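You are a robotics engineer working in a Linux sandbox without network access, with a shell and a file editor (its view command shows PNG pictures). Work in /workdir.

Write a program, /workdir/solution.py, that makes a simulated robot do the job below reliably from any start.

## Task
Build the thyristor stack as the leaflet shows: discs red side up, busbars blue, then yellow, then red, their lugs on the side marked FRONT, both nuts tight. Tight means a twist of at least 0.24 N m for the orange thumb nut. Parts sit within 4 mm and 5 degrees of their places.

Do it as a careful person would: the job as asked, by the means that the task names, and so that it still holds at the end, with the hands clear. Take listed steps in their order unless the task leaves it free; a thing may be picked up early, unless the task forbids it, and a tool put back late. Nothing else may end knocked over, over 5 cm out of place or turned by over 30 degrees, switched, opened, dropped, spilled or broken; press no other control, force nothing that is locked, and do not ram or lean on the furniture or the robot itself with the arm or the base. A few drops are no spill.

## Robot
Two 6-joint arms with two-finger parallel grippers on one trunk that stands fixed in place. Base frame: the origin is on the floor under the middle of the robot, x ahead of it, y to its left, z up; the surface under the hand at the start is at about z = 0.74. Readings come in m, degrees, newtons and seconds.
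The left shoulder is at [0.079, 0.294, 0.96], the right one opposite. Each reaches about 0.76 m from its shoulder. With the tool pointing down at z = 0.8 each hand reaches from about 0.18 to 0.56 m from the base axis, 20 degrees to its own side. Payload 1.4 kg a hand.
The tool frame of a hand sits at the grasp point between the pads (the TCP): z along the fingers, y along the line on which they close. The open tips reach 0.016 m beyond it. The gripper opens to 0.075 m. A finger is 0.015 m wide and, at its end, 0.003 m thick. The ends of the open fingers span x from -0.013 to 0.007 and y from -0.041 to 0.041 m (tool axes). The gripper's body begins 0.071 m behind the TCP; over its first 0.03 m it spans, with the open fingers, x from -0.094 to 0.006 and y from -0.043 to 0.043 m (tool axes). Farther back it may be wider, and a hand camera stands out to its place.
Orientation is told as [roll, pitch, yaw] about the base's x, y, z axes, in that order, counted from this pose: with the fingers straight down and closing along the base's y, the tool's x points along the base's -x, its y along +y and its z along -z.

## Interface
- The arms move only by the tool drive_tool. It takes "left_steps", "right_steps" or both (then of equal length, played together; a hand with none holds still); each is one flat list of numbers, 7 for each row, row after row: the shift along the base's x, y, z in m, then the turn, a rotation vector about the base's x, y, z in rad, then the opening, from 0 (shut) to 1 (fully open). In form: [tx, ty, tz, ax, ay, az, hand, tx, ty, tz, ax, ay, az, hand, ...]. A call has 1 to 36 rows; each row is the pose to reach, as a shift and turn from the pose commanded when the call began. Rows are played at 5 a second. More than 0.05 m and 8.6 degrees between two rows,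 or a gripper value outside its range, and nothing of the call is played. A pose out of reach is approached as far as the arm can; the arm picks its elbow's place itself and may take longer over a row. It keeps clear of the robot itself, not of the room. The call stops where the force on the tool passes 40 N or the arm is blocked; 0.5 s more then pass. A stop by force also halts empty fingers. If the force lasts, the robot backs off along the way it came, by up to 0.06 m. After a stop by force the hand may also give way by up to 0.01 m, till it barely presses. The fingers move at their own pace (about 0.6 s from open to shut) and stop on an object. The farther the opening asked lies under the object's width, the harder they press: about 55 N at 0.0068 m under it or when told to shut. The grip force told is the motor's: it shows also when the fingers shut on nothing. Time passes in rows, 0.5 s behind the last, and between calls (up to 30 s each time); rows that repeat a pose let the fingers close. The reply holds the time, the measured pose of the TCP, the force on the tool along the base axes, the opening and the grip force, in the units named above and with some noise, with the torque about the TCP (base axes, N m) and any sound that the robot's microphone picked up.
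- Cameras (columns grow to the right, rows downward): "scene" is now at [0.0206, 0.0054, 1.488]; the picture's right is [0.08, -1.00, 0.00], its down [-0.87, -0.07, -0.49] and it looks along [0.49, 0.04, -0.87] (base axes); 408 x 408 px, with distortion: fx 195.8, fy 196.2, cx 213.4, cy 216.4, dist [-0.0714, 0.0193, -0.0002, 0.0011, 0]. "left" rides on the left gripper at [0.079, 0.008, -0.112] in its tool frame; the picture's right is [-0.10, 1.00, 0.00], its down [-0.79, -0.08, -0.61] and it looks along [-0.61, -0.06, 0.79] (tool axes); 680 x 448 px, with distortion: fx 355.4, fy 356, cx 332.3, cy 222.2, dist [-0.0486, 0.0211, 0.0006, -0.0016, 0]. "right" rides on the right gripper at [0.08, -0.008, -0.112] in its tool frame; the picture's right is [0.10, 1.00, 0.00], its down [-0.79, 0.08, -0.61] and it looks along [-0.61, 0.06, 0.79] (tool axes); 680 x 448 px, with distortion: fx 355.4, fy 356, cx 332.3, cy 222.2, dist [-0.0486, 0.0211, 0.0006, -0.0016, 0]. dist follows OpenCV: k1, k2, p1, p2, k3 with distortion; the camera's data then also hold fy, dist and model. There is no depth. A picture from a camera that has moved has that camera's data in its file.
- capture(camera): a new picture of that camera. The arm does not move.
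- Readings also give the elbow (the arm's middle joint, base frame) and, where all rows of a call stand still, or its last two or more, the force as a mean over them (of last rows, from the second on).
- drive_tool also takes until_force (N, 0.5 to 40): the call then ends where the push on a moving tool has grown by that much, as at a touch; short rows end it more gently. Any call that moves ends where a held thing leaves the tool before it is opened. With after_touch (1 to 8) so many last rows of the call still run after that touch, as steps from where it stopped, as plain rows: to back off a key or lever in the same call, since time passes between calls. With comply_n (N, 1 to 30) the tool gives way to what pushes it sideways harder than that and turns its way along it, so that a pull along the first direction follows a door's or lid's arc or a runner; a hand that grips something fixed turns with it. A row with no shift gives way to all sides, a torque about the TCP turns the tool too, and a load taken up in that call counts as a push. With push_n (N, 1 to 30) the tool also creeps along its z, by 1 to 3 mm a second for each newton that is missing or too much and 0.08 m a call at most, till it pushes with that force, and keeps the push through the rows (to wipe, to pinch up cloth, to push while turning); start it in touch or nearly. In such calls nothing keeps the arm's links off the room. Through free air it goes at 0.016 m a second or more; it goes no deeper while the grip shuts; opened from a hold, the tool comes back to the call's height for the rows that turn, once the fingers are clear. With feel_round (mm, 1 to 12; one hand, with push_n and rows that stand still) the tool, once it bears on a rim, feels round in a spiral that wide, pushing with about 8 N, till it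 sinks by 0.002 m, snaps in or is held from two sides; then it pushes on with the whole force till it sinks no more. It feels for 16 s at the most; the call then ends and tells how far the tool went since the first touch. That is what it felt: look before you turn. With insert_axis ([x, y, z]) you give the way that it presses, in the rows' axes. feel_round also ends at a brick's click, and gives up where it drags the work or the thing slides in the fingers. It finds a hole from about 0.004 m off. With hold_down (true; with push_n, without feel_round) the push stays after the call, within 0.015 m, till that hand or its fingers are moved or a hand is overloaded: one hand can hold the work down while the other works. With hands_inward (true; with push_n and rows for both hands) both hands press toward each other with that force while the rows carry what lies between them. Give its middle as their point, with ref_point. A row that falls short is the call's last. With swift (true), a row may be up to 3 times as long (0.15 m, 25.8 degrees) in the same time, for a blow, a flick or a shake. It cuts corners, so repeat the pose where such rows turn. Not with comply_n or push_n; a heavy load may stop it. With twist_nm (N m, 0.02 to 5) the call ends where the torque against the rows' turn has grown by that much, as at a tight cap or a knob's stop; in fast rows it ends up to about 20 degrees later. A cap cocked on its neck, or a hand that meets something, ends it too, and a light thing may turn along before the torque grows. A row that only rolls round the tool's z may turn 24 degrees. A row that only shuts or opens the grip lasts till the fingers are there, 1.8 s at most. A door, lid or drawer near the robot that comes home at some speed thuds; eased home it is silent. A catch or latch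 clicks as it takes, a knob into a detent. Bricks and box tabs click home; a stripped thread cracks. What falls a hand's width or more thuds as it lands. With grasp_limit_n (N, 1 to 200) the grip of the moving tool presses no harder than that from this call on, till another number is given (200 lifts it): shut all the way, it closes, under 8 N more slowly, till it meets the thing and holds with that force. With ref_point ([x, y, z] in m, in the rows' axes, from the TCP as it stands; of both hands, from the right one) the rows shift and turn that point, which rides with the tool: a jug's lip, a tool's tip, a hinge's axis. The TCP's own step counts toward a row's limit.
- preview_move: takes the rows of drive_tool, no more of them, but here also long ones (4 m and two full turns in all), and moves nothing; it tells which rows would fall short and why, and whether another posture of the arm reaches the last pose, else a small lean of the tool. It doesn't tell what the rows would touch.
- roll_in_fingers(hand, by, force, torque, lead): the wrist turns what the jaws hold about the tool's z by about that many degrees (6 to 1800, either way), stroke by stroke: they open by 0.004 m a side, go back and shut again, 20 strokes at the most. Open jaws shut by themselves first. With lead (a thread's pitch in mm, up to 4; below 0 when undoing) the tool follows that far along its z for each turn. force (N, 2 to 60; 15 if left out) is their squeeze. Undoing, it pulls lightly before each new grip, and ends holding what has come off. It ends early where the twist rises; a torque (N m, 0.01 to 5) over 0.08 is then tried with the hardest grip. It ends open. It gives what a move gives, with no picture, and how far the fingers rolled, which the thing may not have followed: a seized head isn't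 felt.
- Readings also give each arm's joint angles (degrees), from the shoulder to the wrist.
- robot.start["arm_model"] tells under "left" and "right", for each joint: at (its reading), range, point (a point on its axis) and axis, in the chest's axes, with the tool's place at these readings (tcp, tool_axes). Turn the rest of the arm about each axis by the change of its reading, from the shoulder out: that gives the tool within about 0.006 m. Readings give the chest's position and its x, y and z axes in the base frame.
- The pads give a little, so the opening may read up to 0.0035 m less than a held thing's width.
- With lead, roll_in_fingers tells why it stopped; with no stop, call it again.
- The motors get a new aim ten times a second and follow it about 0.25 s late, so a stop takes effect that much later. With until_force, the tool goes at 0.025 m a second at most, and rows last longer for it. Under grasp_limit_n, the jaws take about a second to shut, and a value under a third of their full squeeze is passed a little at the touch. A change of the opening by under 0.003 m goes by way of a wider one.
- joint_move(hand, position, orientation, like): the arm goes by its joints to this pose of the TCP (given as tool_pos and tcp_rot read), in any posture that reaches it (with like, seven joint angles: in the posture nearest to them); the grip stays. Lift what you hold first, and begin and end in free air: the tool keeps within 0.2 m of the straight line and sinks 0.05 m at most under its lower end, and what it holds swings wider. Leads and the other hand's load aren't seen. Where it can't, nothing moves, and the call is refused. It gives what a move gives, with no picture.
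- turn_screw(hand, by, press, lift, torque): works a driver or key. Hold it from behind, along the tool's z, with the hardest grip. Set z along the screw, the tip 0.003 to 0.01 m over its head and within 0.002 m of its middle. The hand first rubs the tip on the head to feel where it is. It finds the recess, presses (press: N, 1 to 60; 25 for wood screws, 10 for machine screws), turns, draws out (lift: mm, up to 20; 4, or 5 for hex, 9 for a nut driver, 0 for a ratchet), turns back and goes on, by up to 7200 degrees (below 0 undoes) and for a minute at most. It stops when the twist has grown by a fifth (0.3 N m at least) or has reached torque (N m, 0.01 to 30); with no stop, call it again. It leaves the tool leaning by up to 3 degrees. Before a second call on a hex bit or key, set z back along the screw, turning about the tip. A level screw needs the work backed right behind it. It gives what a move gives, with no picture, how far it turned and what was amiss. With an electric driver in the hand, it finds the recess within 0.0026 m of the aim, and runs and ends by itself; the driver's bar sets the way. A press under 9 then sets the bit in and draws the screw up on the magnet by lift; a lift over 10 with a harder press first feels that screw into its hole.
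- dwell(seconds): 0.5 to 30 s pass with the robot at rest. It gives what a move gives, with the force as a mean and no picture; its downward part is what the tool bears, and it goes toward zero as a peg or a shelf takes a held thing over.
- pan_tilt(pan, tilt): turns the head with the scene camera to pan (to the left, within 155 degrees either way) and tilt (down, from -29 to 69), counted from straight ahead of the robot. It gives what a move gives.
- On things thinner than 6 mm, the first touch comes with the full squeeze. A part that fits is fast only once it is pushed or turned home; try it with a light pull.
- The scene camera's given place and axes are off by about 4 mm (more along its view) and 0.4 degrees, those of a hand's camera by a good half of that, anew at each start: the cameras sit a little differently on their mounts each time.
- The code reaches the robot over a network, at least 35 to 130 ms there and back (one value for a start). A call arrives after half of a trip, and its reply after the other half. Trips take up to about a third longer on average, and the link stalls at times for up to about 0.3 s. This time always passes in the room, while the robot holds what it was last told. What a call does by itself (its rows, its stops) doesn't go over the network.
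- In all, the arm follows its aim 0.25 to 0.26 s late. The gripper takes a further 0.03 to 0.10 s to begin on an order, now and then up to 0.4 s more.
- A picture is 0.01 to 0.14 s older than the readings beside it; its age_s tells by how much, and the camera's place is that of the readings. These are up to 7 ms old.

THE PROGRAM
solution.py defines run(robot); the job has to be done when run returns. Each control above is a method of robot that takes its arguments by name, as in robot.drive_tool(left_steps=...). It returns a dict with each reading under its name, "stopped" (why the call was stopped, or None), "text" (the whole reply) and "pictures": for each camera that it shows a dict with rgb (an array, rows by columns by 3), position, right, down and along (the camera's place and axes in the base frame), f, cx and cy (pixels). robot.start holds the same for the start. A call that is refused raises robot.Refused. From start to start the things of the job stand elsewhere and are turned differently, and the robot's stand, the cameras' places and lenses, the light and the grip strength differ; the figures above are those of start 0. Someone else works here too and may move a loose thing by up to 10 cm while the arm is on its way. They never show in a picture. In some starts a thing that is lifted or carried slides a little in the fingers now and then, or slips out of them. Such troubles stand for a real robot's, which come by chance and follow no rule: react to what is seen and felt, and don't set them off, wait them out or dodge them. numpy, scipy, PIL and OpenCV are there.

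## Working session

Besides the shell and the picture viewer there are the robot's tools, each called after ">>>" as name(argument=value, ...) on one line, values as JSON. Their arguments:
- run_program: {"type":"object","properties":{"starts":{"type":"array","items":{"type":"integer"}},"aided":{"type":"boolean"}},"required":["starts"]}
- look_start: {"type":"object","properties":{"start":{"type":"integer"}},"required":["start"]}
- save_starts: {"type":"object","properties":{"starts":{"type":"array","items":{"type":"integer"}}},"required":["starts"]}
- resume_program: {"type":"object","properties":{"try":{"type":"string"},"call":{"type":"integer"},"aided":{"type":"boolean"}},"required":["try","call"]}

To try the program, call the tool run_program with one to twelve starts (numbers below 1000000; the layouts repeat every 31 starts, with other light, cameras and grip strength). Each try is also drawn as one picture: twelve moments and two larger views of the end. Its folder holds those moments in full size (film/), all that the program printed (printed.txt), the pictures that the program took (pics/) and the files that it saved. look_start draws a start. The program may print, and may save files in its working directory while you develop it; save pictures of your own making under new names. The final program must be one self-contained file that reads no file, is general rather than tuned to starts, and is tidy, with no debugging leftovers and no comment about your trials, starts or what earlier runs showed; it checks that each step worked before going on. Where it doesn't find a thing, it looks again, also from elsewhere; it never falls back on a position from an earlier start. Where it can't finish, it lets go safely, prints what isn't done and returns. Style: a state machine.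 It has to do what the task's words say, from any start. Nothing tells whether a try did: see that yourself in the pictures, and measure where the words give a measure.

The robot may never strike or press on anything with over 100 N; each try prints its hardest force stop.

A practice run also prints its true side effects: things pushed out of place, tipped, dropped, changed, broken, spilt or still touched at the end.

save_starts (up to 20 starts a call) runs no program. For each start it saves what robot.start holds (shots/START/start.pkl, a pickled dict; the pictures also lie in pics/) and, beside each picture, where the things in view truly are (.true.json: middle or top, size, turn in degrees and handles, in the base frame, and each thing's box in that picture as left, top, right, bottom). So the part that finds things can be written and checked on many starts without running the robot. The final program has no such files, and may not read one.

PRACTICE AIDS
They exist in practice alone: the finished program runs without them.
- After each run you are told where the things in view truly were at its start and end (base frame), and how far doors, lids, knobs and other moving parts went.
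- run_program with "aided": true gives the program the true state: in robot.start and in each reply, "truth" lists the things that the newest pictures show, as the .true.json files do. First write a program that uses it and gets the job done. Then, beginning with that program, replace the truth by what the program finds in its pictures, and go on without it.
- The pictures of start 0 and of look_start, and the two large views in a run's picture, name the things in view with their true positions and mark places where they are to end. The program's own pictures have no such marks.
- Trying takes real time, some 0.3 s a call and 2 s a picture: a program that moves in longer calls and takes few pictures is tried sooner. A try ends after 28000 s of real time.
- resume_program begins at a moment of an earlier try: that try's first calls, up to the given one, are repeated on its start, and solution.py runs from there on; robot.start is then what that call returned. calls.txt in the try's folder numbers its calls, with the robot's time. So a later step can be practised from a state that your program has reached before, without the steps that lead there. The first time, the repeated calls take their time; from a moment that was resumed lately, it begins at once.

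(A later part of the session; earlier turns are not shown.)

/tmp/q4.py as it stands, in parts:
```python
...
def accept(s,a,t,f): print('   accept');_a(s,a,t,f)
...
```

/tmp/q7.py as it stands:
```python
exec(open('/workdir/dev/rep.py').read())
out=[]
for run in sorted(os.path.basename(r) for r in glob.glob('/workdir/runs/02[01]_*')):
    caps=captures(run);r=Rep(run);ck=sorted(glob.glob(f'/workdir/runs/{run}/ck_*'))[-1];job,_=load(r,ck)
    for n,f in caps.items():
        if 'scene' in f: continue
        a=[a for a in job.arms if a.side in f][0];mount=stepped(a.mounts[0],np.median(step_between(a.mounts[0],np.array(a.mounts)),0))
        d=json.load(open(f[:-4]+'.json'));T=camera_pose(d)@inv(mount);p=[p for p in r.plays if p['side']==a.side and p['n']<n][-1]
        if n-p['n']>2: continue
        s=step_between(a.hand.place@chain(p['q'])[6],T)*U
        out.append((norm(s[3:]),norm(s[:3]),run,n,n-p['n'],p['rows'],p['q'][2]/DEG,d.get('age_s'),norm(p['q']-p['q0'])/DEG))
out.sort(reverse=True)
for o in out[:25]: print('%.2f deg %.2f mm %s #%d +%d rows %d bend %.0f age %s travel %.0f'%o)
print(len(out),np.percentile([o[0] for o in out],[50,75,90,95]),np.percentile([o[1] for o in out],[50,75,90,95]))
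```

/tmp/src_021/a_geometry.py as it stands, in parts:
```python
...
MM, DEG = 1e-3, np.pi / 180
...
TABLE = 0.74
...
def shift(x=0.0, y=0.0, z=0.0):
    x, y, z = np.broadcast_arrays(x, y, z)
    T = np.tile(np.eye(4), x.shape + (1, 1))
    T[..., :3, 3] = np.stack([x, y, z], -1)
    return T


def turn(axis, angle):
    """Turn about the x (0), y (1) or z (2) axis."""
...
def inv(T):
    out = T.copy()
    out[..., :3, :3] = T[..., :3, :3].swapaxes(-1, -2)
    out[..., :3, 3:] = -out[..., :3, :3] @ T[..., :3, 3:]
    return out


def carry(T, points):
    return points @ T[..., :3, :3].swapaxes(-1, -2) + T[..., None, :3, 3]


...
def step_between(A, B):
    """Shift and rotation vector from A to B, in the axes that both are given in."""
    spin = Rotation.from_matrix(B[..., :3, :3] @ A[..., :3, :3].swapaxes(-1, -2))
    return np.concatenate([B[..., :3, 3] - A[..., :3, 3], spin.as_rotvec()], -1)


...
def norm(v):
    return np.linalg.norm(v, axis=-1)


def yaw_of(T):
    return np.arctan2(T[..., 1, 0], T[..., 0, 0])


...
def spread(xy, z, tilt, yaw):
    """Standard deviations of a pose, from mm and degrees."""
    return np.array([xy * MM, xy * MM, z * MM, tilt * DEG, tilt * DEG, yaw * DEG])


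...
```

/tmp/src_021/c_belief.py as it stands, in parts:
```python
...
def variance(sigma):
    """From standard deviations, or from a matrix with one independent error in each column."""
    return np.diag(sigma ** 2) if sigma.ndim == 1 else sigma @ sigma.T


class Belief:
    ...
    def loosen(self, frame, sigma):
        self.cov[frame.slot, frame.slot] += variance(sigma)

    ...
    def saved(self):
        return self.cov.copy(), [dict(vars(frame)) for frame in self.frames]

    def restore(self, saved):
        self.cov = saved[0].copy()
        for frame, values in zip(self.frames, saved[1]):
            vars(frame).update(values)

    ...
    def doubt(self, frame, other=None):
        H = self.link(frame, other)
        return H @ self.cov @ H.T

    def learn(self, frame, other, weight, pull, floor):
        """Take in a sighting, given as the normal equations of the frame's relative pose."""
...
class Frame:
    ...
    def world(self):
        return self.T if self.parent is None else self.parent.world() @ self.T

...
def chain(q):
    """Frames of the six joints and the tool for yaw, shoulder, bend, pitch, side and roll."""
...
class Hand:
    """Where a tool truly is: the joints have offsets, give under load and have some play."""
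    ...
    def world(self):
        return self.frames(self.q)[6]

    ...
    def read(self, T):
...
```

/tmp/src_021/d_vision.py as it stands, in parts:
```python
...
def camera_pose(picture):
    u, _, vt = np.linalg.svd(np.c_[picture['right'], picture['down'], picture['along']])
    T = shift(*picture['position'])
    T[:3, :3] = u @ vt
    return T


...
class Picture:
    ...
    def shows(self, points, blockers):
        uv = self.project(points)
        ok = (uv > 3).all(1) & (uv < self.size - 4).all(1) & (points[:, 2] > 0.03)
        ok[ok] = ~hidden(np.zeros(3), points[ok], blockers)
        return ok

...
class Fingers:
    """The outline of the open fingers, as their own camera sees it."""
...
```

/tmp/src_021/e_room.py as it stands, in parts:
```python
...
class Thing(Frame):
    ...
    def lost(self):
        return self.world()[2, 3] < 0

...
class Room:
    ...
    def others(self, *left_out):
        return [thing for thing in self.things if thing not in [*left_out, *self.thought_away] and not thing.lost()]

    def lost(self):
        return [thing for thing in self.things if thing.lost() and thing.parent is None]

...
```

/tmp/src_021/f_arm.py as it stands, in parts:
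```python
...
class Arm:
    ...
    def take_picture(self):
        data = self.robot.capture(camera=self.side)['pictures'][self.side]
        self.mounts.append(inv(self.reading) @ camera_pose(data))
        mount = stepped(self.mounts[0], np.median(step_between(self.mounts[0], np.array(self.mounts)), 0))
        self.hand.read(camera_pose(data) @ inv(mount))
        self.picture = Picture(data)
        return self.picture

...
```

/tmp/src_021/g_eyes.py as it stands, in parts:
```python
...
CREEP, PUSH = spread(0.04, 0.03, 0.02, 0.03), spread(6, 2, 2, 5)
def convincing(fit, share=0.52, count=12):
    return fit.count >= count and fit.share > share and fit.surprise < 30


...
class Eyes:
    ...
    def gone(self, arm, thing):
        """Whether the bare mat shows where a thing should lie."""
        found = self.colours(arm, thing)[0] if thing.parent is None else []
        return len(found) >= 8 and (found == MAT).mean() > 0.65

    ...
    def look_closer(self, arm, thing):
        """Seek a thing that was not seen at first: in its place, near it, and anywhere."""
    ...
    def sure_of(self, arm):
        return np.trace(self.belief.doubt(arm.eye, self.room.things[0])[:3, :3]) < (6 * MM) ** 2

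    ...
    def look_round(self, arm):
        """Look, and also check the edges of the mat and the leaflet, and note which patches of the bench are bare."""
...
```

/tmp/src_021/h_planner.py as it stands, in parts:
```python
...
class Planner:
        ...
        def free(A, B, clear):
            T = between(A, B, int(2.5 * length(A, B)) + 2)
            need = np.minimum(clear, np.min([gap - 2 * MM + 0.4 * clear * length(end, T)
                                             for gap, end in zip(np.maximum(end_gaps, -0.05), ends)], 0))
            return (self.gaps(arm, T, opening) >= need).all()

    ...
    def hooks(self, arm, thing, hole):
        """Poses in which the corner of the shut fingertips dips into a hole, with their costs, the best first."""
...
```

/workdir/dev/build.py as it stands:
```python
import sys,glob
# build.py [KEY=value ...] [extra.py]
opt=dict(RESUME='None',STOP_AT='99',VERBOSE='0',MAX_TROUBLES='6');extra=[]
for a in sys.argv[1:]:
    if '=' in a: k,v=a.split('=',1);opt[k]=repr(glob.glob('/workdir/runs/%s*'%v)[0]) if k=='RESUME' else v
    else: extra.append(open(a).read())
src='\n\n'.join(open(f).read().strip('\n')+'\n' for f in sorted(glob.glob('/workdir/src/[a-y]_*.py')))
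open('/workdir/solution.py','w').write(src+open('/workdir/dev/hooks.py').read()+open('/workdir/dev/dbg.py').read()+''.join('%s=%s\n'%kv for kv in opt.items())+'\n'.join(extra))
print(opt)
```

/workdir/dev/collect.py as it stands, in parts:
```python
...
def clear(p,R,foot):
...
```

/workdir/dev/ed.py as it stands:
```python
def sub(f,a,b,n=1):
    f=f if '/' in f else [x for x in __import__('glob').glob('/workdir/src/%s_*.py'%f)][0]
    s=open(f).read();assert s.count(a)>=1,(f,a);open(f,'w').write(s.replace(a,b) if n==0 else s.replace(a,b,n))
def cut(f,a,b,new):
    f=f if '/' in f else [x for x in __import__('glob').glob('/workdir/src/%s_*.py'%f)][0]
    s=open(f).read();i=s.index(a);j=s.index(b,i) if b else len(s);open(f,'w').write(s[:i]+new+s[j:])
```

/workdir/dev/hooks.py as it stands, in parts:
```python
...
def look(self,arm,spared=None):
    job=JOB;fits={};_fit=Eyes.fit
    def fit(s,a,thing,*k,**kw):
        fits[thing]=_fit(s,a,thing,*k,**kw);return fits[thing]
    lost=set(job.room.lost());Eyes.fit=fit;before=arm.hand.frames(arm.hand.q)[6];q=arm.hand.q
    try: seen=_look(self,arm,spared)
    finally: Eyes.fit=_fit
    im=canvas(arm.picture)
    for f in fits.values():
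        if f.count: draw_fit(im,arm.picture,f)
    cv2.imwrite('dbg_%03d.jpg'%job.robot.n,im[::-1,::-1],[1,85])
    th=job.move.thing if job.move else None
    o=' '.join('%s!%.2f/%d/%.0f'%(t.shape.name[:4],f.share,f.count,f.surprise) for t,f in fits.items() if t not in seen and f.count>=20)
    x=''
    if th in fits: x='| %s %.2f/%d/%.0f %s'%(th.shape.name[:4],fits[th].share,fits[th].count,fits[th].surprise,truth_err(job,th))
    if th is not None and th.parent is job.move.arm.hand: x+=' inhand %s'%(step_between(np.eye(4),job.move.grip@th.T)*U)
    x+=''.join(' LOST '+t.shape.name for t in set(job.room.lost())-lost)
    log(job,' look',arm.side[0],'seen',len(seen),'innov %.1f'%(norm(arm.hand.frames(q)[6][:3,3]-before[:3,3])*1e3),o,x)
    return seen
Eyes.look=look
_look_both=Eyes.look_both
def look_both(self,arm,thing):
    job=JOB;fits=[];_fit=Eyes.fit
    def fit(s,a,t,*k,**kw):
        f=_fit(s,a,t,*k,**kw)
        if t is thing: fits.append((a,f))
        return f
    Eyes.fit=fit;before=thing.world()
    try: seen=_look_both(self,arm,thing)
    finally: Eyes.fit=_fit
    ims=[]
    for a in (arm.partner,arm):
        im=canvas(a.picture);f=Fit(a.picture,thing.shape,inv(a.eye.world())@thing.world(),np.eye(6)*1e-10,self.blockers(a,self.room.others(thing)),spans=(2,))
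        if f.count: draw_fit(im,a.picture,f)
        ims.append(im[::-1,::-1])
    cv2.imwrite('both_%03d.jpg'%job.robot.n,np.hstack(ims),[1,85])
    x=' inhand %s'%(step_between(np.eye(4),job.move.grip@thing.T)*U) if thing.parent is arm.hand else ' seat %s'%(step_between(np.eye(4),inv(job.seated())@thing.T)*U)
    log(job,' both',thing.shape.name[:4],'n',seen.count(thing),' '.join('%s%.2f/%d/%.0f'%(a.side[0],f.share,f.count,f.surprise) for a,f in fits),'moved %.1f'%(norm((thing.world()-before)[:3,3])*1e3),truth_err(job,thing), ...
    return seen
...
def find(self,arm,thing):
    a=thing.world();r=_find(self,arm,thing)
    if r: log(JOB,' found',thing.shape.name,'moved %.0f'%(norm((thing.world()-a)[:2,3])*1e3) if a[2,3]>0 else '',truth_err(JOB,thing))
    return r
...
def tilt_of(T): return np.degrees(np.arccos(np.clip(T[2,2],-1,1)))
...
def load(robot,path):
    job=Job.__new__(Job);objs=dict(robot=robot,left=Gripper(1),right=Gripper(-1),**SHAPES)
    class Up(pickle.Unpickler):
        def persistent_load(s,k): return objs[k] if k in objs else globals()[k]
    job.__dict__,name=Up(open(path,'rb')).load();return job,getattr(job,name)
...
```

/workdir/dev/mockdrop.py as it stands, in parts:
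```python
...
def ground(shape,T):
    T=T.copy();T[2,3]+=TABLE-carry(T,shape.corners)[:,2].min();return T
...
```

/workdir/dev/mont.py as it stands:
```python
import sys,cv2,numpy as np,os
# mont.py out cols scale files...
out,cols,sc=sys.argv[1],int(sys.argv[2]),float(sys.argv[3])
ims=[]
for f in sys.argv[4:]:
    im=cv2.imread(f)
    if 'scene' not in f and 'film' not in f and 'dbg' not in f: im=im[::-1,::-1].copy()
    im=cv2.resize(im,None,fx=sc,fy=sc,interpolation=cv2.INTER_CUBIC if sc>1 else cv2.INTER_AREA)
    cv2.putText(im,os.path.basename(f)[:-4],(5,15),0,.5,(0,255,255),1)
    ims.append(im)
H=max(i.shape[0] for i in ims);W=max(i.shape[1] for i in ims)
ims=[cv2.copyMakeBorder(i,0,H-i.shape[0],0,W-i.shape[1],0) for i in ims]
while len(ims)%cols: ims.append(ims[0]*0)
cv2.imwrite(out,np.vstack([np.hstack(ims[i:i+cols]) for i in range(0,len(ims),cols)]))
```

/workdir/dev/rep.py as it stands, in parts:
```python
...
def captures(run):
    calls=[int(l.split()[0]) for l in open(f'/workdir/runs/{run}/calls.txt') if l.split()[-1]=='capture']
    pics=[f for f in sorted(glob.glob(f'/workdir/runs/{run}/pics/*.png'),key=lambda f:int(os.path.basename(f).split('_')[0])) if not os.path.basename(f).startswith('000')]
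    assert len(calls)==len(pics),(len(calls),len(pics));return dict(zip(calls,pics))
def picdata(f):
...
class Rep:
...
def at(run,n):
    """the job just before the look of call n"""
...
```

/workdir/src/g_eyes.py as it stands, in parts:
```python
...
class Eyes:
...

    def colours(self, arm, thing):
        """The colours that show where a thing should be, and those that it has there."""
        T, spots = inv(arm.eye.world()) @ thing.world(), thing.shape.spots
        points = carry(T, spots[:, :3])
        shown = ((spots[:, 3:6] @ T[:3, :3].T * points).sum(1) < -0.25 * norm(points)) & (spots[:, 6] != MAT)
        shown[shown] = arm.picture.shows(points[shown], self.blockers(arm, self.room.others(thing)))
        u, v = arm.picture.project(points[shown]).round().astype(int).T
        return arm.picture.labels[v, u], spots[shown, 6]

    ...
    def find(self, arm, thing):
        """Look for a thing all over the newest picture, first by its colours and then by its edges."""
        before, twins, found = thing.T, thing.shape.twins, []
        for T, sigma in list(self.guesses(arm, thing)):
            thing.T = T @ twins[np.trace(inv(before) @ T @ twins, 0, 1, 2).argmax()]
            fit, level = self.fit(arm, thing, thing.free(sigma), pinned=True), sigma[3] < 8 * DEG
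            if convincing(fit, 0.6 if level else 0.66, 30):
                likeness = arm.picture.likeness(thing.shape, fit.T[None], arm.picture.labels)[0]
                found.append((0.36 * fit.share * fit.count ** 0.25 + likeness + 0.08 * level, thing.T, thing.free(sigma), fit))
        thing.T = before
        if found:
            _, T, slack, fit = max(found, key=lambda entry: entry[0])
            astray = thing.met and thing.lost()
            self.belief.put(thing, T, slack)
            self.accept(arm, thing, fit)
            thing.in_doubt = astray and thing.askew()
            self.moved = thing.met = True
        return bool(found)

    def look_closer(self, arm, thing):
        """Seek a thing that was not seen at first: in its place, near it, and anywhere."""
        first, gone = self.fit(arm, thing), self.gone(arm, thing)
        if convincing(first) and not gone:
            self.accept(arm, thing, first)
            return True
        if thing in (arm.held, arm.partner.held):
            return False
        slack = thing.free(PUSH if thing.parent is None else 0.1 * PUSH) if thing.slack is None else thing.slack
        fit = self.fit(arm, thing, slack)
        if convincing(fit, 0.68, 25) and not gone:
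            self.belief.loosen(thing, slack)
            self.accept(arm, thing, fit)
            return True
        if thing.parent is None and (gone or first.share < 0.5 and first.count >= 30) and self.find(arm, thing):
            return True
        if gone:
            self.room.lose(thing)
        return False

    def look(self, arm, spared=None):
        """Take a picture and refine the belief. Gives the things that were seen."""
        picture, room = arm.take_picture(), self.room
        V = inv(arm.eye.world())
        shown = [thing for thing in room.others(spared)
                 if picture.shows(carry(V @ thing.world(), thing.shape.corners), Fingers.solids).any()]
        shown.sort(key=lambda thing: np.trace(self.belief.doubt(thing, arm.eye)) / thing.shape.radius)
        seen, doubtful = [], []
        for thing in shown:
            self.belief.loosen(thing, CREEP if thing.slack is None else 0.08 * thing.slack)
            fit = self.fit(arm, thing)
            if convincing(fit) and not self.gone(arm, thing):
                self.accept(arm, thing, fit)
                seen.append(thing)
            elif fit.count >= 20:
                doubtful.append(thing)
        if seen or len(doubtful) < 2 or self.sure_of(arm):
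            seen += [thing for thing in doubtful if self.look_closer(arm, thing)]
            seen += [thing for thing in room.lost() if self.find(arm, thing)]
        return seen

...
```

```bash
cd /workdir; cat > /tmp/q8.py <<'EOF'
exec(open('/workdir/dev/rep.py').read())
run='021_start6';caps=captures(run);T0=camera_pose(json.load(open(caps[202][:-4]+'.json')))
for n in (202,210,222):
    d=json.load(open(caps[n][:-4]+'.json'));print(n,caps[n],d.get('age_s'),step_between(T0,camera_pose(d))*U)
# pairs of pictures of one camera with no command between them: how far does the picture shift beyond what the readings tell?
for run in sorted(os.path.basename(r) for r in glob.glob('/workdir/runs/02[01]_*')):
    caps=captures(run);r=Rep(run);res=[]
    for side in('left','right'):
        ns=[n for n in caps if side in caps[n]];ps=[p for p in r.plays if p['side']==side]
        for a,b in zip(ns,ns[1:]):
            last=[p for p in ps if p['n']<a]
            if any(a<p['n']<b for p in ps) or not last or a-last[-1]['n']>2: continue
            A,B=picdata(caps[a]),picdata(caps[b]);g=[cv2.cvtColor(x['rgb'],cv2.COLOR_RGB2GRAY) for x in(A,B)]
            pts=cv2.goodFeaturesToTrack(g[0],200,.02,8);p2,st,_=cv2.calcOpticalFlowPyrLK(g[0],g[1],pts,None,maxLevel=4)
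            fl=np.median((p2-pts)[st[:,0]>0,0],0);res.append((norm(fl),a,last[-1]['rows'],last[-1]['q'][2]/DEG,a-last[-1]['n'],A['age_s'],norm(step_between(camera_pose(A),camera_pose(B))[3:])/DEG))
    res.sort(reverse=True);print(run,len(res),' | '.join('%.1fpx #%d rows %d bend %.0f +%d age %.2f read %.2f'%x for x in res[:3]))
EOF
OMP_NUM_THREADS=1 timeout 500 python3 /tmp/q8.py
```

```text
202 /workdir/runs/021_start6/pics/236_right.png 0.042 [0. 0. 0. 0. 0. 0.]
210 /workdir/runs/021_start6/pics/245_right.png 0.024 [-1.2  -0.3   3.7   0.01  0.05  0.01]
222 /workdir/runs/021_start6/pics/257_right.png 0.046 [-1.2  -0.1   2.9   0.    0.15  0.05]
020_start18 12 1.5px #823 rows 6 bend 81 +2 age 0.02 read 0.04 | 1.5px #573 rows 6 bend 81 +2 age 0.03 read 0.05 | 1.4px #685 rows 7 bend 47 +2 age 0.05 read 0.13
020_start20 11 2.2px #485 rows 8 bend 124 +2 age 0.02 read 0.15 | 1.0px #729 rows 11 bend 93 +2 age 0.05 read 0.09 | 1.0px #421 rows 6 bend 61 +2 age 0.03 read 0.09
020_start6 11 0.2px #349 rows 13 bend 88 +2 age 0.04 read 0.02 | 0.2px #211 rows 14 bend 71 +2 age 0.03 read 0.01 | 0.1px #329 rows 9 bend 92 +2 age 0.04 read 0.02
020_start9 14 1.7px #940 rows 8 bend 64 +2 age 0.03 read 0.19 | 1.2px #143 rows 8 bend 45 +2 age 0.04 read 0.26 | 1.1px #827 rows 7 bend 56 +2 age 0.04 read 0.07
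021_start2 11 0.5px #209 rows 11 bend 57 +1 age 0.04 read 0.10 | 0.3px #340 rows 11 bend 17 +1 age 0.02 read 0.04 | 0.2px #133 rows 15 bend 29 +1 age 0.03 read 0.02
021_start4 11 2.7px #324 rows 14 bend 18 +1 age 0.02 read 0.02 | 0.4px #232 rows 8 bend 130 +1 age 0.04 read 0.08 | 0.3px #131 rows 14 bend 26 +1 age 0.04 read 0.07
021_start5 11 0.3px #245 rows 12 bend 49 +1 age 0.04 read 0.02 | 0.3px #174 rows 12 bend 39 +1 age 0.05 read 0.03 | 0.2px #140 rows 11 bend 74 +1 age 0.03 read 0.02
021_start6 11 34.2px #202 rows 13 bend 15 +1 age 0.04 read 0.05 | 1.8px #345 rows 10 bend 102 +1 age 0.03 read 0.33 | 1.7px #284 rows 8 bend 49 +1 age 0.03 read 0.17
```

```bash
cd /workdir; cat > /tmp/e.py <<'EOF'
exec(open('/workdir/dev/ed.py').read())
cut('g','    def look(self, arm, spared=None):','    def look_both(','''    def lay_all(self, arm, things):
        """Lay things onto the newest picture in turn. Gives the share of edges that fit, the seen and the doubtful."""
        seen, doubtful, matched, count = [], [], 12, 20
        for thing in things:
            self.belief.loosen(thing, CREEP if thing.slack is None else 0.08 * thing.slack)
            fit = self.fit(arm, thing)
            matched, count = matched + fit.share * fit.count * (fit.surprise < 30), count + fit.count
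            if convincing(fit) and not self.gone(arm, thing):
                self.accept(arm, thing, fit)
                seen.append(thing)
            elif fit.count >= 20:
                doubtful.append(thing)
        return matched / count, seen, doubtful

    def lay_scene(self, arm, spared):
        """Lay all things onto a new picture. If they fit badly take another; then doubt where the hand is."""
        belief = self.belief
        for _ in range(2):
            picture = arm.take_picture()
            before, V = belief.saved(), inv(arm.eye.world())
            shown = [thing for thing in self.room.others(spared)
                     if picture.shows(carry(V @ thing.world(), thing.shape.corners), Fingers.solids).any()]
            shown.sort(key=lambda thing: np.trace(belief.doubt(thing, arm.eye)) / thing.shape.radius)
            result = self.lay_all(arm, shown)
            if result[0] > 0.5:
                return result[1:]
            after = belief.saved()
            belief.restore(before)
        belief.loosen(arm.hand, 3.5 * np.r_[Hand.PLAY, 0 * Hand.PLAY, Hand.PLAY])
        fits = {thing: self.fit(arm, thing) for thing in shown}
        loosely = self.lay_all(arm, sorted(shown, key=lambda thing: (0.4 - fits[thing].share) * fits[thing].count ** 0.5))
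        if loosely[0] > max(result[0] + 0.08, 0.5):
            return loosely[1:]
        belief.restore(after)
        return result[1:]

    def look(self, arm, spared=None):
        """Take a picture and refine the belief. Gives the things that were seen."""
        seen, doubtful = self.lay_scene(arm, spared)
        if seen or len(doubtful) < 2 or self.sure_of(arm):
            seen += [thing for thing in doubtful if self.look_closer(arm, thing)]
            seen += [thing for thing in self.room.lost() if self.find(arm, thing)]
        return seen

''')
sub('g','''    def colours(self, arm, thing):''','''    def ground(self, thing):
        """No loose thing sinks into the bench, and one that seems to lie about flat on it does so."""
        T, shape = thing.T, thing.shape
        flat = T[2, 2] > np.cos(4 * DEG) and T[2, 3] < TABLE + 4 * MM and shape.rests[0][0][2, 3] == 0
        sunk = TABLE - carry(T, shape.corners)[:, 2].min()
        if thing.parent is None and (flat or sunk > 0):
            rest = shift(*T[:2, 3], TABLE) @ turn(2, yaw_of(T)) if flat else shift(z=sunk) @ T
            weight = variance(thing.free(np.array([0, 0, 1, flat, flat, 0]) / spread(1, 0.3, 0.3, 1)))
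            self.belief.learn(thing, None, weight, weight @ step_between(np.eye(4), inv(T) @ rest), np.zeros(6))

    def colours(self, arm, thing):''')
sub('g','''            self.accept(arm, thing, fit)
            thing.in_doubt''','''            self.accept(arm, thing, fit)
            self.ground(thing)
            thing.in_doubt''')
sub('g','''            self.belief.loosen(thing, slack)
            self.accept(arm, thing, fit)
''','''            self.belief.loosen(thing, slack)
            self.accept(arm, thing, fit)
            self.ground(thing)
''')
H='/workdir/dev/hooks.py'
sub(H,"_look_both=Eyes.look_both\n",'''_lay_all=Eyes.lay_all;SHARES=[]
def lay_all(self,arm,things):
    r=_lay_all(self,arm,things);SHARES.append('%.2f'%r[0]);return r
Eyes.lay_all=lay_all
_look_both=Eyes.look_both
''')
sub(H,"    log(job,' look',arm.side[0],'seen',len(seen),","    shares='>'.join(SHARES);SHARES.clear()\n    log(job,' look',arm.side[0],shares,'seen',len(seen),")
EOF
python3 /tmp/e.py; python3 dev/build.py; cat > /tmp/q9.py <<'EOF'
exec(open('/workdir/dev/rep.py').read())
os.makedirs('/tmp/q2',exist_ok=True);os.chdir('/tmp/q2')
def log(job,*a): print('#%d'%job.robot.n,*a)
for run,n in [x.split(':') for x in sys.argv[1:]]:
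    job,arm=at(run,int(n));t0=time.time()
    if job.room.lost(): th=job.room.lost()[0]
    else: th=job.move.thing
    job.eyes.look(arm);print('  %.1fs'%(time.time()-t0),th.shape.name,'z %.1f tilt %.1f'%((th.world()[2,3]-TABLE)*1e3,tilt_of(th.world())),th.world()[:2,3]*1e3,'foot tilt %.2f'%tilt_of(job.foot.T))
EOF
OMP_NUM_THREADS=1 timeout 300 python3 /tmp/q9.py 021_start5:101 021_start5:224 021_start5:442 021_start6:202 021_start6:169 021_start6:186 021_start6:317 021_start4:402 021_start5:108
```

```text
{'RESUME': 'None', 'STOP_AT': '99', 'VERBOSE': '0', 'MAX_TROUBLES': '6'}
#101  look r 0.37>0.50>0.59 seen 6 innov 7.1 cool!0.64/55/13 disc!0.63/65/5 insu!0.47/30/0 disc!0.57/65/1 | cool 0.63/81/4 
  1.3s cooling block z 0.2 tilt 0.1 [423.66  89.91] foot tilt 1.78
#224  look r 0.64 seen 9 innov 1.1 cool!0.65/81/2 | cool 0.65/81/2 
  0.3s cooling block z -1.1 tilt 1.6 [424.93  91.58] foot tilt 0.08
#442  look l 0.27>0.28>0.64 seen 4 innov 5.5  | clam 0.55/33/4 
  0.7s clamp bar z -1.2 tilt 0.9 [737.18  62.41] foot tilt 0.34
#202  look r 0.18>0.18>0.68 seen 9 innov 20.6  | disc 0.80/49/12  inhand [-0.81 -0.57 -0.11  0.45  0.16 -0.32]
  1.3s disc z 74.9 tilt 3.3 [ 468.39 -175.45] foot tilt 0.04
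#169  found disc  
#169  look r 0.85 seen 11 innov 0.3  | disc 0.40/43/14 
  1.5s disc z -0.3 tilt 0.0 [411.8  -92.92] foot tilt 0.00
#186  found disc  
#186  look l 0.86 seen 7 innov 0.6  | disc 0.64/39/14 
  1.2s disc z -0.3 tilt 0.0 [468.65 -20.16] foot tilt 0.05
#317  found disc  
#317  look r 0.87 seen 9 innov 1.1  | disc 0.38/39/14 
  1.4s disc z -0.4 tilt 0.0 [462.98 -44.85] foot tilt 0.17
#402  look r 0.40>0.40>0.42 seen 1 innov 0.5 clam!0.24/58/7 | clam 0.24/58/7 
  0.6s clamp bar z 0.0 tilt 0.1 [500.3  114.94] foot tilt 0.06
#108  found cooling block  
#108  look l 0.72 seen 11 innov 2.7 blue!0.53/36/2 | cool 0.12/93/1 
  1.2s cooling block z -0.1 tilt 0.0 [423.36  90.04] foot tilt 0.46
```

```bash
cd /workdir; cat > /tmp/q10.py <<'EOF'
exec(open('/workdir/dev/rep.py').read())
for run in sys.argv[1:]:
    r=Rep(run);out=[]
    for f in sorted(glob.glob(f'/workdir/runs/{run}/ck_*_choose.pkl')):
        job,_=load(r,f);out.append('%s:%.1f/%.1f'%(os.path.basename(f)[3:6],tilt_of(job.foot.T),(job.foot.T[2,3]-TABLE)*1e3))
    print(run,*out)
EOF
OMP_NUM_THREADS=1 timeout 300 python3 /tmp/q10.py 021_start5 021_start6 021_start2 021_start4 020_start9 020_start18; grep -E "^#([0-9]|[1-8][0-9]) " runs/021_start5/log.txt | cut -c1-200
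```

```text
021_start5 019:0.4/-0.8 050:1.1/-0.4 080:2.3/1.0 097:2.2/0.6 105:0.3/0.9 108:0.2/1.0 127:0.2/1.0 157:0.1/0.5 188:0.1/0.4 219:0.1/0.2 227:0.1/0.3 230:0.1/0.3 261:0.1/0.2 279:0.1/0.2 312:0.2/0.2 333:0.2/0.2 365:0.3/0.1 378:0.2/0.1 412:0.3/-0.0 439:0.3/-0.1 447:0.3/-0.1 462:0.3/-0.1 477:0.3/-0.1 491:0.4/-0.2 502:0.4/-0.3 514:0.3/-0.3 545:0.3/-0.4
021_start6 025:0.1/-0.0 055:0.1/-0.1 072:0.1/-0.1 102:0.1/0.1 122:0.0/0.1 154:0.0/0.2 166:0.0/0.3 169:0.0/0.3 179:0.0/0.3 186:0.0/0.2 223:0.3/1.3 254:0.2/0.6 271:0.2/0.6 303:0.2/0.5 314:0.2/0.5 317:0.2/0.4 331:0.2/0.5 356:0.2/0.4 384:0.2/0.4 402:0.1/0.4 434:0.1/0.4 462:0.2/0.3 487:0.2/0.3
021_start2 019:0.1/0.1 044:0.1/0.3 074:0.0/0.4 092:0.0/0.4 120:0.0/0.3 150:0.1/0.4 181:0.1/0.3 196:0.0/0.4 228:0.0/0.3 258:0.0/0.2 288:0.0/0.0 301:0.0/0.2 328:0.1/0.2 355:0.0/0.3 366:0.0/0.3 381:0.1/0.4 407:0.1/0.3
021_start4 016:0.2/0.1 042:0.1/0.4 058:0.1/0.4 084:0.1/0.4 116:0.1/0.3 145:0.1/0.3 171:0.1/0.3 188:0.1/0.3 218:0.1/0.3 250:0.0/0.2 267:0.1/0.1 296:0.1/0.2 310:0.1/0.3 342:0.1/0.3 369:0.1/0.3 381:0.1/0.4 399:0.1/0.3 405:0.1/0.3 409:0.1/0.3 437:0.1/0.3
020_start9 027:0.0/0.2 072:0.1/-0.0 088:0.1/0.0 100:0.1/-0.8 104:0.1/0.1 130:0.1/0.2 164:0.0/0.2 205:0.1/0.3 213:0.0/0.3 215:0.1/0.3 237:0.1/0.3 255:0.1/0.3 290:0.1/0.3 318:0.1/0.3 346:0.1/0.2 362:0.1/0.2 442:0.4/1.2 474:0.2/0.7 511:0.1/0.4 538:0.3/0.2 556:0.3/0.2 586:0.3/0.1 601:0.3/0.2 632:1.2/-0.2 656:0.5/0.0 685:0.4/0.0 712:0.4/-0.1 800:0.4/-0.1 824:0.3/-0.1 937:0.2/-0.3 989:0.1/-0.3
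020_start18 016:0.0/0.2 083:0.1/-0.0 100:0.1/-0.0 117:0.1/0.0 144:0.1/0.1 152:0.1/0.1 154:0.1/0.2 175:0.1/0.1 205:0.1/0.1 238:0.1/0.1 264:0.1/0.2 279:0.1/0.2 353:0.1/0.2 376:0.1/0.3 411:0.1/0.2 439:0.1/0.2 450:0.1/0.2 466:0.2/0.2 495:0.2/0.2 518:0.2/0.2 545:0.2/0.2 570:0.2/0.1 656:0.1/0.1 682:0.1/0.1 820:0.1/0.1 861:0.0/-0.2 877:0.0/-0.3 888:0.0/-0.4
#0 SURVEY 3s 
#3 SEARCH 9s 
#5  found foot  true-est [-15.35   3.8    0.5 ] tilt 0
#5  found insulator  true-est [-15.56   2.11  -0.01] tilt 0
#5  found clamp bar  true-est [-18.17   2.4   -0.01] tilt 0
#5  found yellow busbar  true-est [-17.7    1.28  -2.89] tilt 0
#5  found red busbar  true-est [-13.56  -1.81  -4.59] tilt 9
#5  found busbar rest  true-est [ -9.07 -12.69   0.15] tilt 0
#5  look l seen 6 innov 21.3 cool!0.37/113/7 cool!0.37/113/7 cool!0.37/113/7 thum!0.86/28/1 thum!0.86/28/1 
#5  room mat [-305.73 -262.45] [302.84 783.2 ] leaflet [  1.78 304.6    0.32] -3 lost ['disc', 'disc', 'cooling block', 'cooling block', 'cooling block', 'insulator', 'thumb nut', 'thumb nut', 'blue b
#5 SEARCH 15s 
#7  look l seen 3 innov 16.9 cool!0.41/101/10 cool!0.41/101/10 cool!0.41/101/10 thum!0.81/27/1 thum!0.81/27/1 
#7  room mat [-287.   -261.61] [341.96 794.29] leaflet [  8.77 304.77   0.23] -5 lost ['disc', 'disc', 'cooling block', 'cooling block', 'cooling block', 'insulator', 'thumb nut', 'thumb nut', 'blue b
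#7 SEARCH 22s 
#10  found disc  true-est [0.24 3.46 0.01] tilt 0
#10  found disc  true-est [-1.41 10.62 -0.  ] tilt 0
#10  found cooling block  true-est [ 4.31 15.65  1.15] tilt 0
#10  found cooling block  true-est [-1.71 16.97  0.89] tilt 0
#10  found thumb nut  true-est [13.37  0.31 -0.01] tilt 0 z 0.74 yaw 101.0
#10  found blue busbar  true-est [-0.81 -2.67 -2.51] tilt 0
#10  look r seen 11 innov 4.0 cool!0.25/105/7 
#10  room mat [-283.69 -253.17] [282.27 769.98] leaflet [  8.3  305.24   0.19] -6 lost ['cooling block', 'insulator', 'thumb nut'] owed 147 odd 33
#10 SEARCH 32s 
#13  found cooling block  true-est [ 4.69 13.63  0.94] tilt 0
#13  look r seen 6 innov 7.4  
#13  room mat [-282.8  -253.05] [282.07 769.51] leaflet [  8.12 305.25   0.22] -6 lost ['insulator', 'thumb nut'] owed 145 odd 33
#13 SEARCH 40s 
#16  found insulator  true-est [-5.28  9.37  0.1 ] tilt 0
#16  found thumb nut  true-est [ 4.39 18.73  0.09] tilt 0 z 0.74 yaw 142.0
#16  look l seen 13 innov 2.5  
#16  room mat [-290.68 -245.85] [271.63 775.41] leaflet [ -1.39 311.04   2.89] -6 lost [] owed 113 odd 27
#16 SEARCH 52s 
#16 READ_FOOT 52s 
#19  look l seen 11 innov 5.9  
#19  lettered True shown 1.00 [27.91 52.26 71.32]
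#19 CHOOSE 59s 
#19 FETCH 61s insulator left cost 12.8 lean 61 at [ 0. -0. 12.] w42 from [ 175. -212.]/41 to STACK tilt 0 z 21
#21  look l seen 4 innov 3.9 red !0.56/57/3 | insu 0.68/63/6 true-est [-2.68  9.66 -0.15] tilt 0
#23  look l seen 5 innov 0.3  | insu 0.76/63/3 true-est [-2.3   9.62 -0.21] tilt 0
#28  look l seen 5 innov 0.5  | insu 0.68/40/1 true-est [-2.15  9.19 -0.34] tilt 1 inhand [-0.32 -0.07 -1.08  0.09  1.01 -0.04]
#28 BRING 80s 
#31 LOWER 94s 
#32  found disc moved 68 true-est [-0.69 11.67  0.01] tilt 0
#32  look r seen 6 innov 4.3   inhand [-0.3  -0.07 -1.09  0.1   1.03 -0.04]
#33  look l seen 7 innov 0.9   inhand [-0.27 -0.08 -1.12  0.1   1.03 -0.05]
#33  both insu n 2 r0.56/36/1 l0.68/40/1 r0.67/36/0 l0.64/36/1 l0.72/39/0 r0.61/36/6 moved 1.0 true-est [ 2.49 12.89 -0.05] tilt 1  inhand [-0.88 -0.09 -1.04 -0.01  0.91 -0.04]
#35  look r seen 6 innov 0.3   inhand [-0.92 -0.08 -1.02 -0.01  0.88 -0.03]
#36  look l seen 7 innov 0.2   inhand [-0.97 -0.08 -1.01 -0.01  0.86 -0.03]
#36  both insu n 2 r0.64/36/1 l0.72/39/1 r0.75/36/0 l0.68/40/1 l0.89/36/1 r0.29/41/3 moved 0.8 true-est [ 2.68 13.1   0.03] tilt 0  inhand [-0.99 -0.12 -0.83 -0.19  0.34 -0.02]
#43 CHECK 117s 
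#44  look r seen 8 innov 0.4  
#45  look l seen 4 innov 0.3 disc!0.64/45/1 
#45  both insu n 1 r0.79/61/3 l0.51/55/16 r0.87/61/3 l0.52/58/20 l0.63/63/4 r0.21/61/0 moved 3.0 true-est [ 4.32 14.79  2.02] tilt 0  seat [ 0.35 -0.2  -2.19  1.6  -0.41  0.  ]
#49  look r seen 10 innov 2.0 disc!0.60/42/5 
#50  look l seen 10 innov 3.4  
#50  both insu n 2 r0.77/62/2 l0.69/61/0 moved 3.6 true-est [ 2.57 11.95 -0.06] tilt 0  seat [-1.16  0.04  1.12  1.44 -0.37 -0.  ]
#50 CHOOSE 136s 
#50 FETCH 136s blue busbar left cost 2.8 lean 40 at [-22. -48.   9.] w18 from [ 175. -115.]/3 to STACK tilt 1 z 33
#56  look l seen 10 innov 1.8 yell!0.57/30/2 | blue 0.67/58/6 true-est [-2.23  7.14 -0.55] tilt 0
#63  look l seen 11 innov 1.2  | blue 0.72/39/1 true-est [-1.41  7.68 -1.2 ] tilt 0 inhand [-0.39 -1.16 -0.7  -0.65  0.01  0.58]
#63 BRING 159s 
#65 LOWER 171s 
#66  look r seen 13 innov 1.4   inhand [-0.4  -1.14 -0.72 -0.65  0.01  0.58]
#67  look l seen 6 innov 0.7   inhand [-0.4  -1.13 -0.73 -0.65  0.01  0.58]
#67  both blue n 2 r0.80/46/2 l0.74/38/4 moved 1.1 true-est [ 3.27 11.77 -0.49] tilt 0  inhand [-0.25 -0.8  -0.68 -0.56 -0.04  0.29]
#69  look r seen 13 innov 0.2   inhand [-0.26 -0.81 -0.66 -0.56 -0.05  0.29]
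#70  look l seen 6 innov 0.3   inhand [-0.27 -0.88 -0.62 -0.56 -0.05  0.29]
#70  both blue n 2 r0.89/46/1 l0.71/38/2 moved 0.3 true-est [ 2.36 11.64 -0.23] tilt 0  inhand [-0.22 -0.61 -0.84 -0.66 -0.09  0.25]
#78 CHECK 199s 
#79  look r seen 10 innov 0.3 insu!0.50/26/0 
#80  look l seen 9 innov 1.5  
#80  both blue n 2 r0.75/55/5 l0.69/32/3 moved 1.7 true-est [ 3.08 11.86 -0.38] tilt 0  seat [-1.31  2.55 -0.53 -1.77 -1.15 -1.18]
#80 CHOOSE 203s 
#80 FETCH 204s cooling block left cost 8.5 lean 20 at [ 0. -0.  9.] w56 from [-185. -179.]/22 to [   0. -153.]/-55
#84  look l seen 2 innov 1.5  | cool 0.87/94/9 true-est [-1.13 16.94  0.58] tilt 0
#86  look l seen 2 innov 1.7  | cool 0.83/101/11 true-est [-1.   16.97  0.59] tilt 0
```

```bash
cd /workdir; cat > /tmp/q11.py <<'EOF'
exec(open('/workdir/dev/rep.py').read())
os.makedirs('/tmp/q2',exist_ok=True);os.chdir('/tmp/q2')
def log(job,*a):
    if a[0]==' look': print('#%d'%job.robot.n,*a)
for run in sys.argv[1:]:
    caps=captures(run);ns=[n for n in caps if 'scene' not in caps[n]];end=min(int(os.path.basename(f).split('_')[1]) for f in glob.glob(f'/workdir/runs/{run}/ck_*_fetch.pkl'))
    job,arm=at(run,ns[0]);r=job.robot;print(run)
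    for n in [n for n in ns if n<=end+4]:
        r.n=n
        for a in job.arms:
            p=[p for p in r.plays if p['side']==a.side and p['n']<n]
            if p: a.reading=a.hand.place@chain(p[-1]['q'])[6];a.hand.read(a.reading);a.opening=p[-1]['op'];a.aim=p[-1]['aim']
        arm=[a for a in job.arms if a.side in caps[n]][0];job.eyes.look_round(arm)
        sd=np.sqrt(np.diag(job.belief.cov))[arm.hand.slot][:6]
        print('     foot tilt %.2f z %.1f'%(tilt_of(job.foot.T),(job.foot.T[2,3]-TABLE)*1e3),'off',arm.hand.error[:6]/DEG,'sd',sd/DEG)
    j2,_=load(r,sorted(glob.glob(f'/workdir/runs/{run}/ck_*'))[-1])
    for a in j2.arms: print('  final',a.side,a.hand.error[:12]/DEG)
EOF
OMP_NUM_THREADS=1 timeout 300 python3 /tmp/q11.py 021_start5 | cut -c1-200;  rm -f m.png; python3 dev/mont.py m.png 2 0.5 /tmp/q2/dbg_{005,007,010,013,016,019}.jpg
```

```text
021_start5
#5  look l 0.60 seen 6 innov 20.7 cool!0.38/113/8 cool!0.38/113/8 cool!0.38/113/8 thum!0.86/28/1 thum!0.86/28/1 
     foot tilt 0.08 z -0.1 off [-0.95  0.75  0.8   3.54  0.7  -2.82] sd [0.95 1.12 1.68 0.93 0.5  1.57]
#7  look l 0.85 seen 3 innov 14.8 cool!0.42/101/9 cool!0.42/101/9 cool!0.42/101/9 thum!0.81/27/1 thum!0.81/27/1 
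     foot tilt 0.10 z -0.0 off [ 0.99 -0.42  3.    3.09  0.17 -2.24] sd [0.44 0.96 1.42 0.85 0.34 0.48]
#10  look r 0.72 seen 10 innov 5.6 cool!0.52/113/18 cool!0.52/113/18 
     foot tilt 0.13 z -0.1 off [ 0.79 -1.18  1.78 -1.86 -0.13 -5.22] sd [0.49 0.86 1.11 0.63 0.4  0.69]
#13  look r 0.85 seen 6 innov 9.4  
     foot tilt 0.14 z -0.1 off [ 1.94 -0.92  0.83 -0.95 -0.38 -3.03] sd [0.4  0.69 0.74 0.44 0.35 0.37]
#16  look l 0.26>0.25>0.85 seen 13 innov 10.1  
     foot tilt 0.11 z 0.0 off [ 0.75  1.54 -0.72  4.91  0.05 -0.94] sd [0.39 0.75 0.86 0.58 0.4  0.5 ]
#19  look l 0.82 seen 11 innov 4.6  
     foot tilt 0.06 z 0.1 off [ 1.08  1.29 -0.89  5.05  0.14 -0.57] sd [0.35 0.68 0.61 0.39 0.26 0.28]
#21  look l 0.63 seen 4 innov 2.0 blue!0.60/53/3 
     foot tilt 0.06 z 0.1 off [ 1.13  0.89 -0.86  4.94  0.12 -0.48] sd [0.35 0.62 0.42 0.37 0.24 0.26]
#23  look l 0.64 seen 5 innov 0.7  
     foot tilt 0.08 z 0.1 off [ 1.12  0.84 -0.78  4.83  0.06 -0.47] sd [0.34 0.61 0.41 0.36 0.24 0.25]
  final left [ 1.49  1.11  0.38  4.35 -0.34 -0.18  0.    0.02 -0.    0.28  0.83 -0.  ]
  final right [ 1.77 -0.54  0.39 -1.02 -0.08 -2.65  0.    0.07  0.01  0.38  0.59  0.03]
```

View /workdir/m.png

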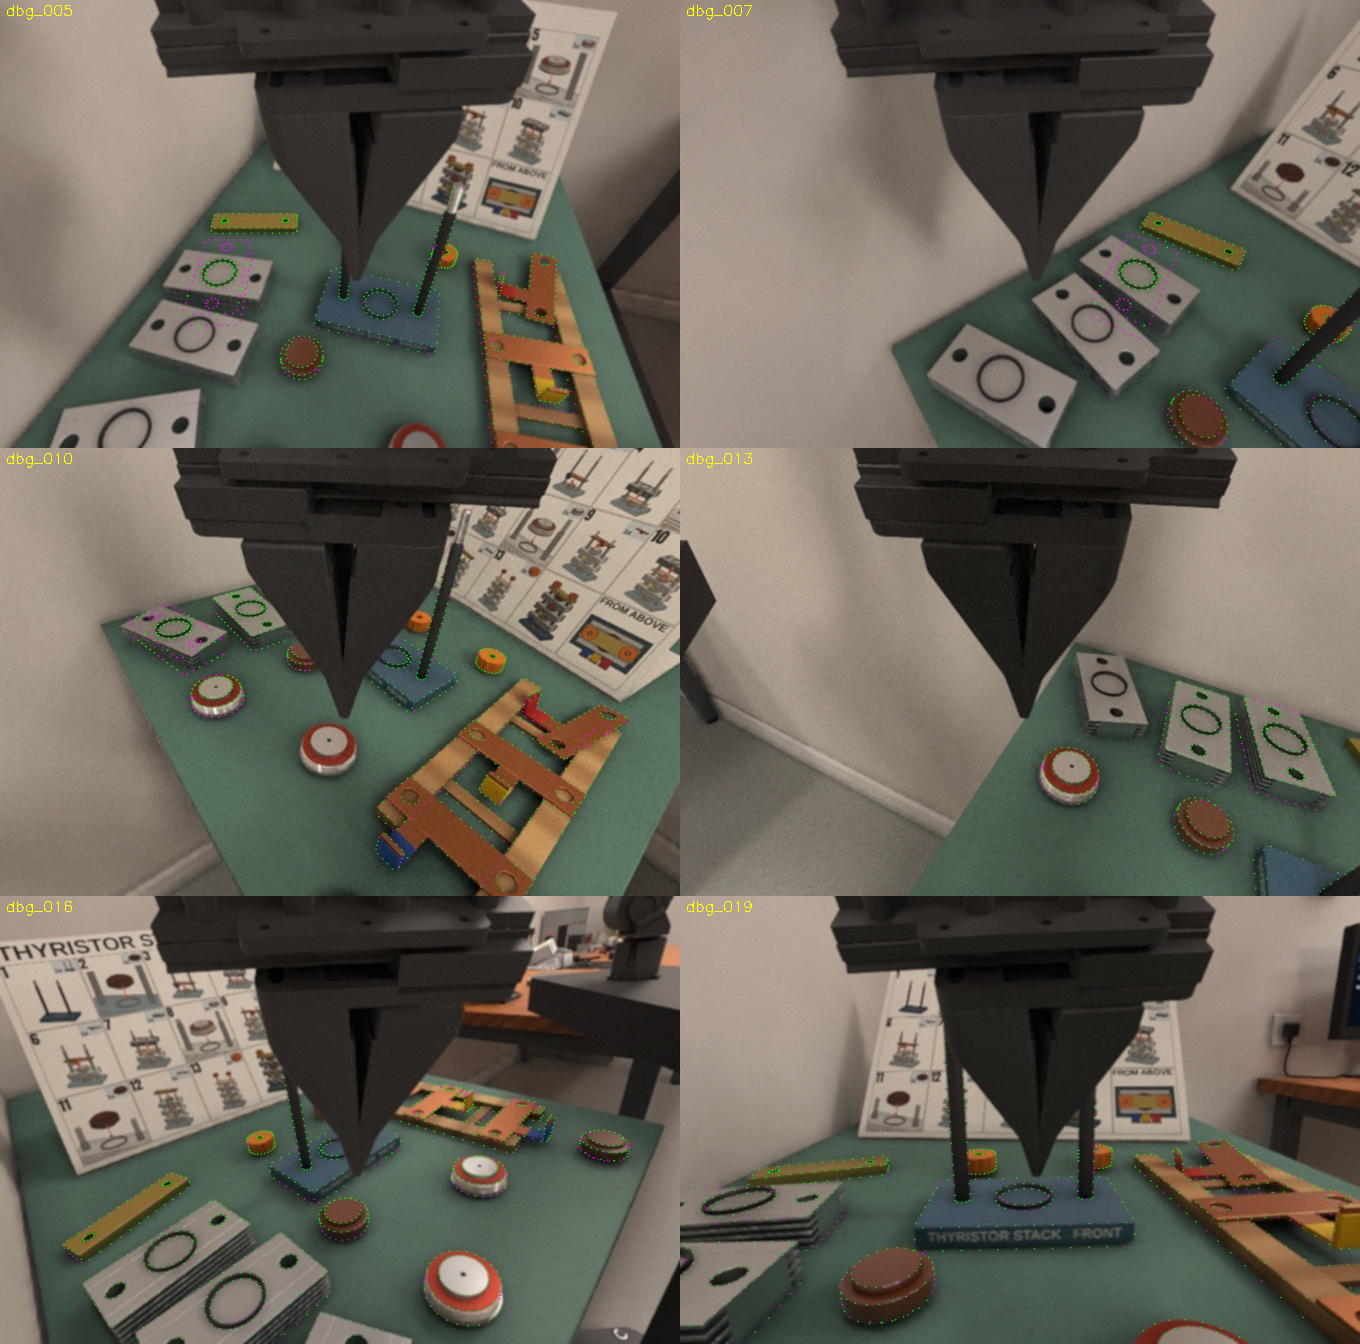

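```bash
cd /workdir; sed -i 's|out.append((norm(s\[3:\]),|out.append((abs(unchain(inv(a.hand.place)@T)-p["q"]).max()/DEG,|' /tmp/q7.py; sed -i 's/\[50,75,90,95\]/[50,75,80,85,90,95]/g' /tmp/q7.py; OMP_NUM_THREADS=1 timeout 500 python3 /tmp/q7.py
```

```text
3.62 deg 1.16 mm 021_start4 #181 +1 rows 6 bend 11 age 0.031 travel 8
2.74 deg 1.17 mm 021_start4 #174 +1 rows 5 bend 15 age 0.02 travel 8
1.32 deg 2.58 mm 020_start20 #236 +1 rows 12 bend 29 age 0.055 travel 120
0.87 deg 2.58 mm 021_start5 #457 +1 rows 1 bend 18 age 0.048 travel 1
0.86 deg 1.08 mm 021_start6 #202 +1 rows 13 bend 15 age 0.042 travel 122
0.85 deg 1.04 mm 021_start4 #245 +2 rows 10 bend 29 age 0.038 travel 26
0.85 deg 0.24 mm 021_start6 #55 +2 rows 8 bend 29 age 0.04 travel 25
0.73 deg 2.50 mm 021_start5 #5 +1 rows 11 bend 31 age 0.046 travel 94
0.73 deg 1.38 mm 021_start5 #119 +1 rows 6 bend 23 age 0.02 travel 7
0.70 deg 1.77 mm 020_start9 #644 +2 rows 8 bend 28 age 0.036 travel 75
0.69 deg 1.76 mm 020_start9 #716 +2 rows 17 bend 33 age 0.026 travel 121
0.69 deg 1.13 mm 021_start4 #374 +1 rows 1 bend 17 age 0.038 travel 3
0.69 deg 1.00 mm 021_start4 #237 +2 rows 1 bend 44 age 0.035 travel 1
0.62 deg 0.97 mm 020_start18 #104 +1 rows 5 bend 39 age 0.051 travel 10
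0.62 deg 1.22 mm 021_start5 #470 +1 rows 1 bend 26 age 0.031 travel 1
0.59 deg 1.72 mm 021_start5 #452 +1 rows 5 bend 18 age 0.044 travel 7
0.57 deg 1.22 mm 021_start5 #86 +1 rows 3 bend 61 age 0.036 travel 3
0.54 deg 0.82 mm 020_start20 #595 +1 rows 5 bend 32 age 0.048 travel 18
0.54 deg 2.29 mm 020_start9 #457 +1 rows 3 bend 15 age 0.033 travel 10
0.53 deg 1.34 mm 021_start4 #371 +1 rows 9 bend 16 age 0.017 travel 71
0.53 deg 1.21 mm 021_start6 #7 +1 rows 4 bend 54 age 0.03 travel 25
0.52 deg 0.67 mm 021_start6 #10 +1 rows 10 bend 66 age 0.031 travel 102
0.52 deg 0.51 mm 021_start2 #340 +1 rows 11 bend 17 age 0.023 travel 106
0.52 deg 1.83 mm 021_start5 #84 +1 rows 5 bend 61 age 0.045 travel 9
0.51 deg 0.43 mm 020_start9 #455 +2 rows 11 bend 19 age 0.03 travel 5
891 [0.12 0.2  0.22 0.26 0.31 0.42] [0.49 0.76 0.87 0.97 1.16 1.44]
```

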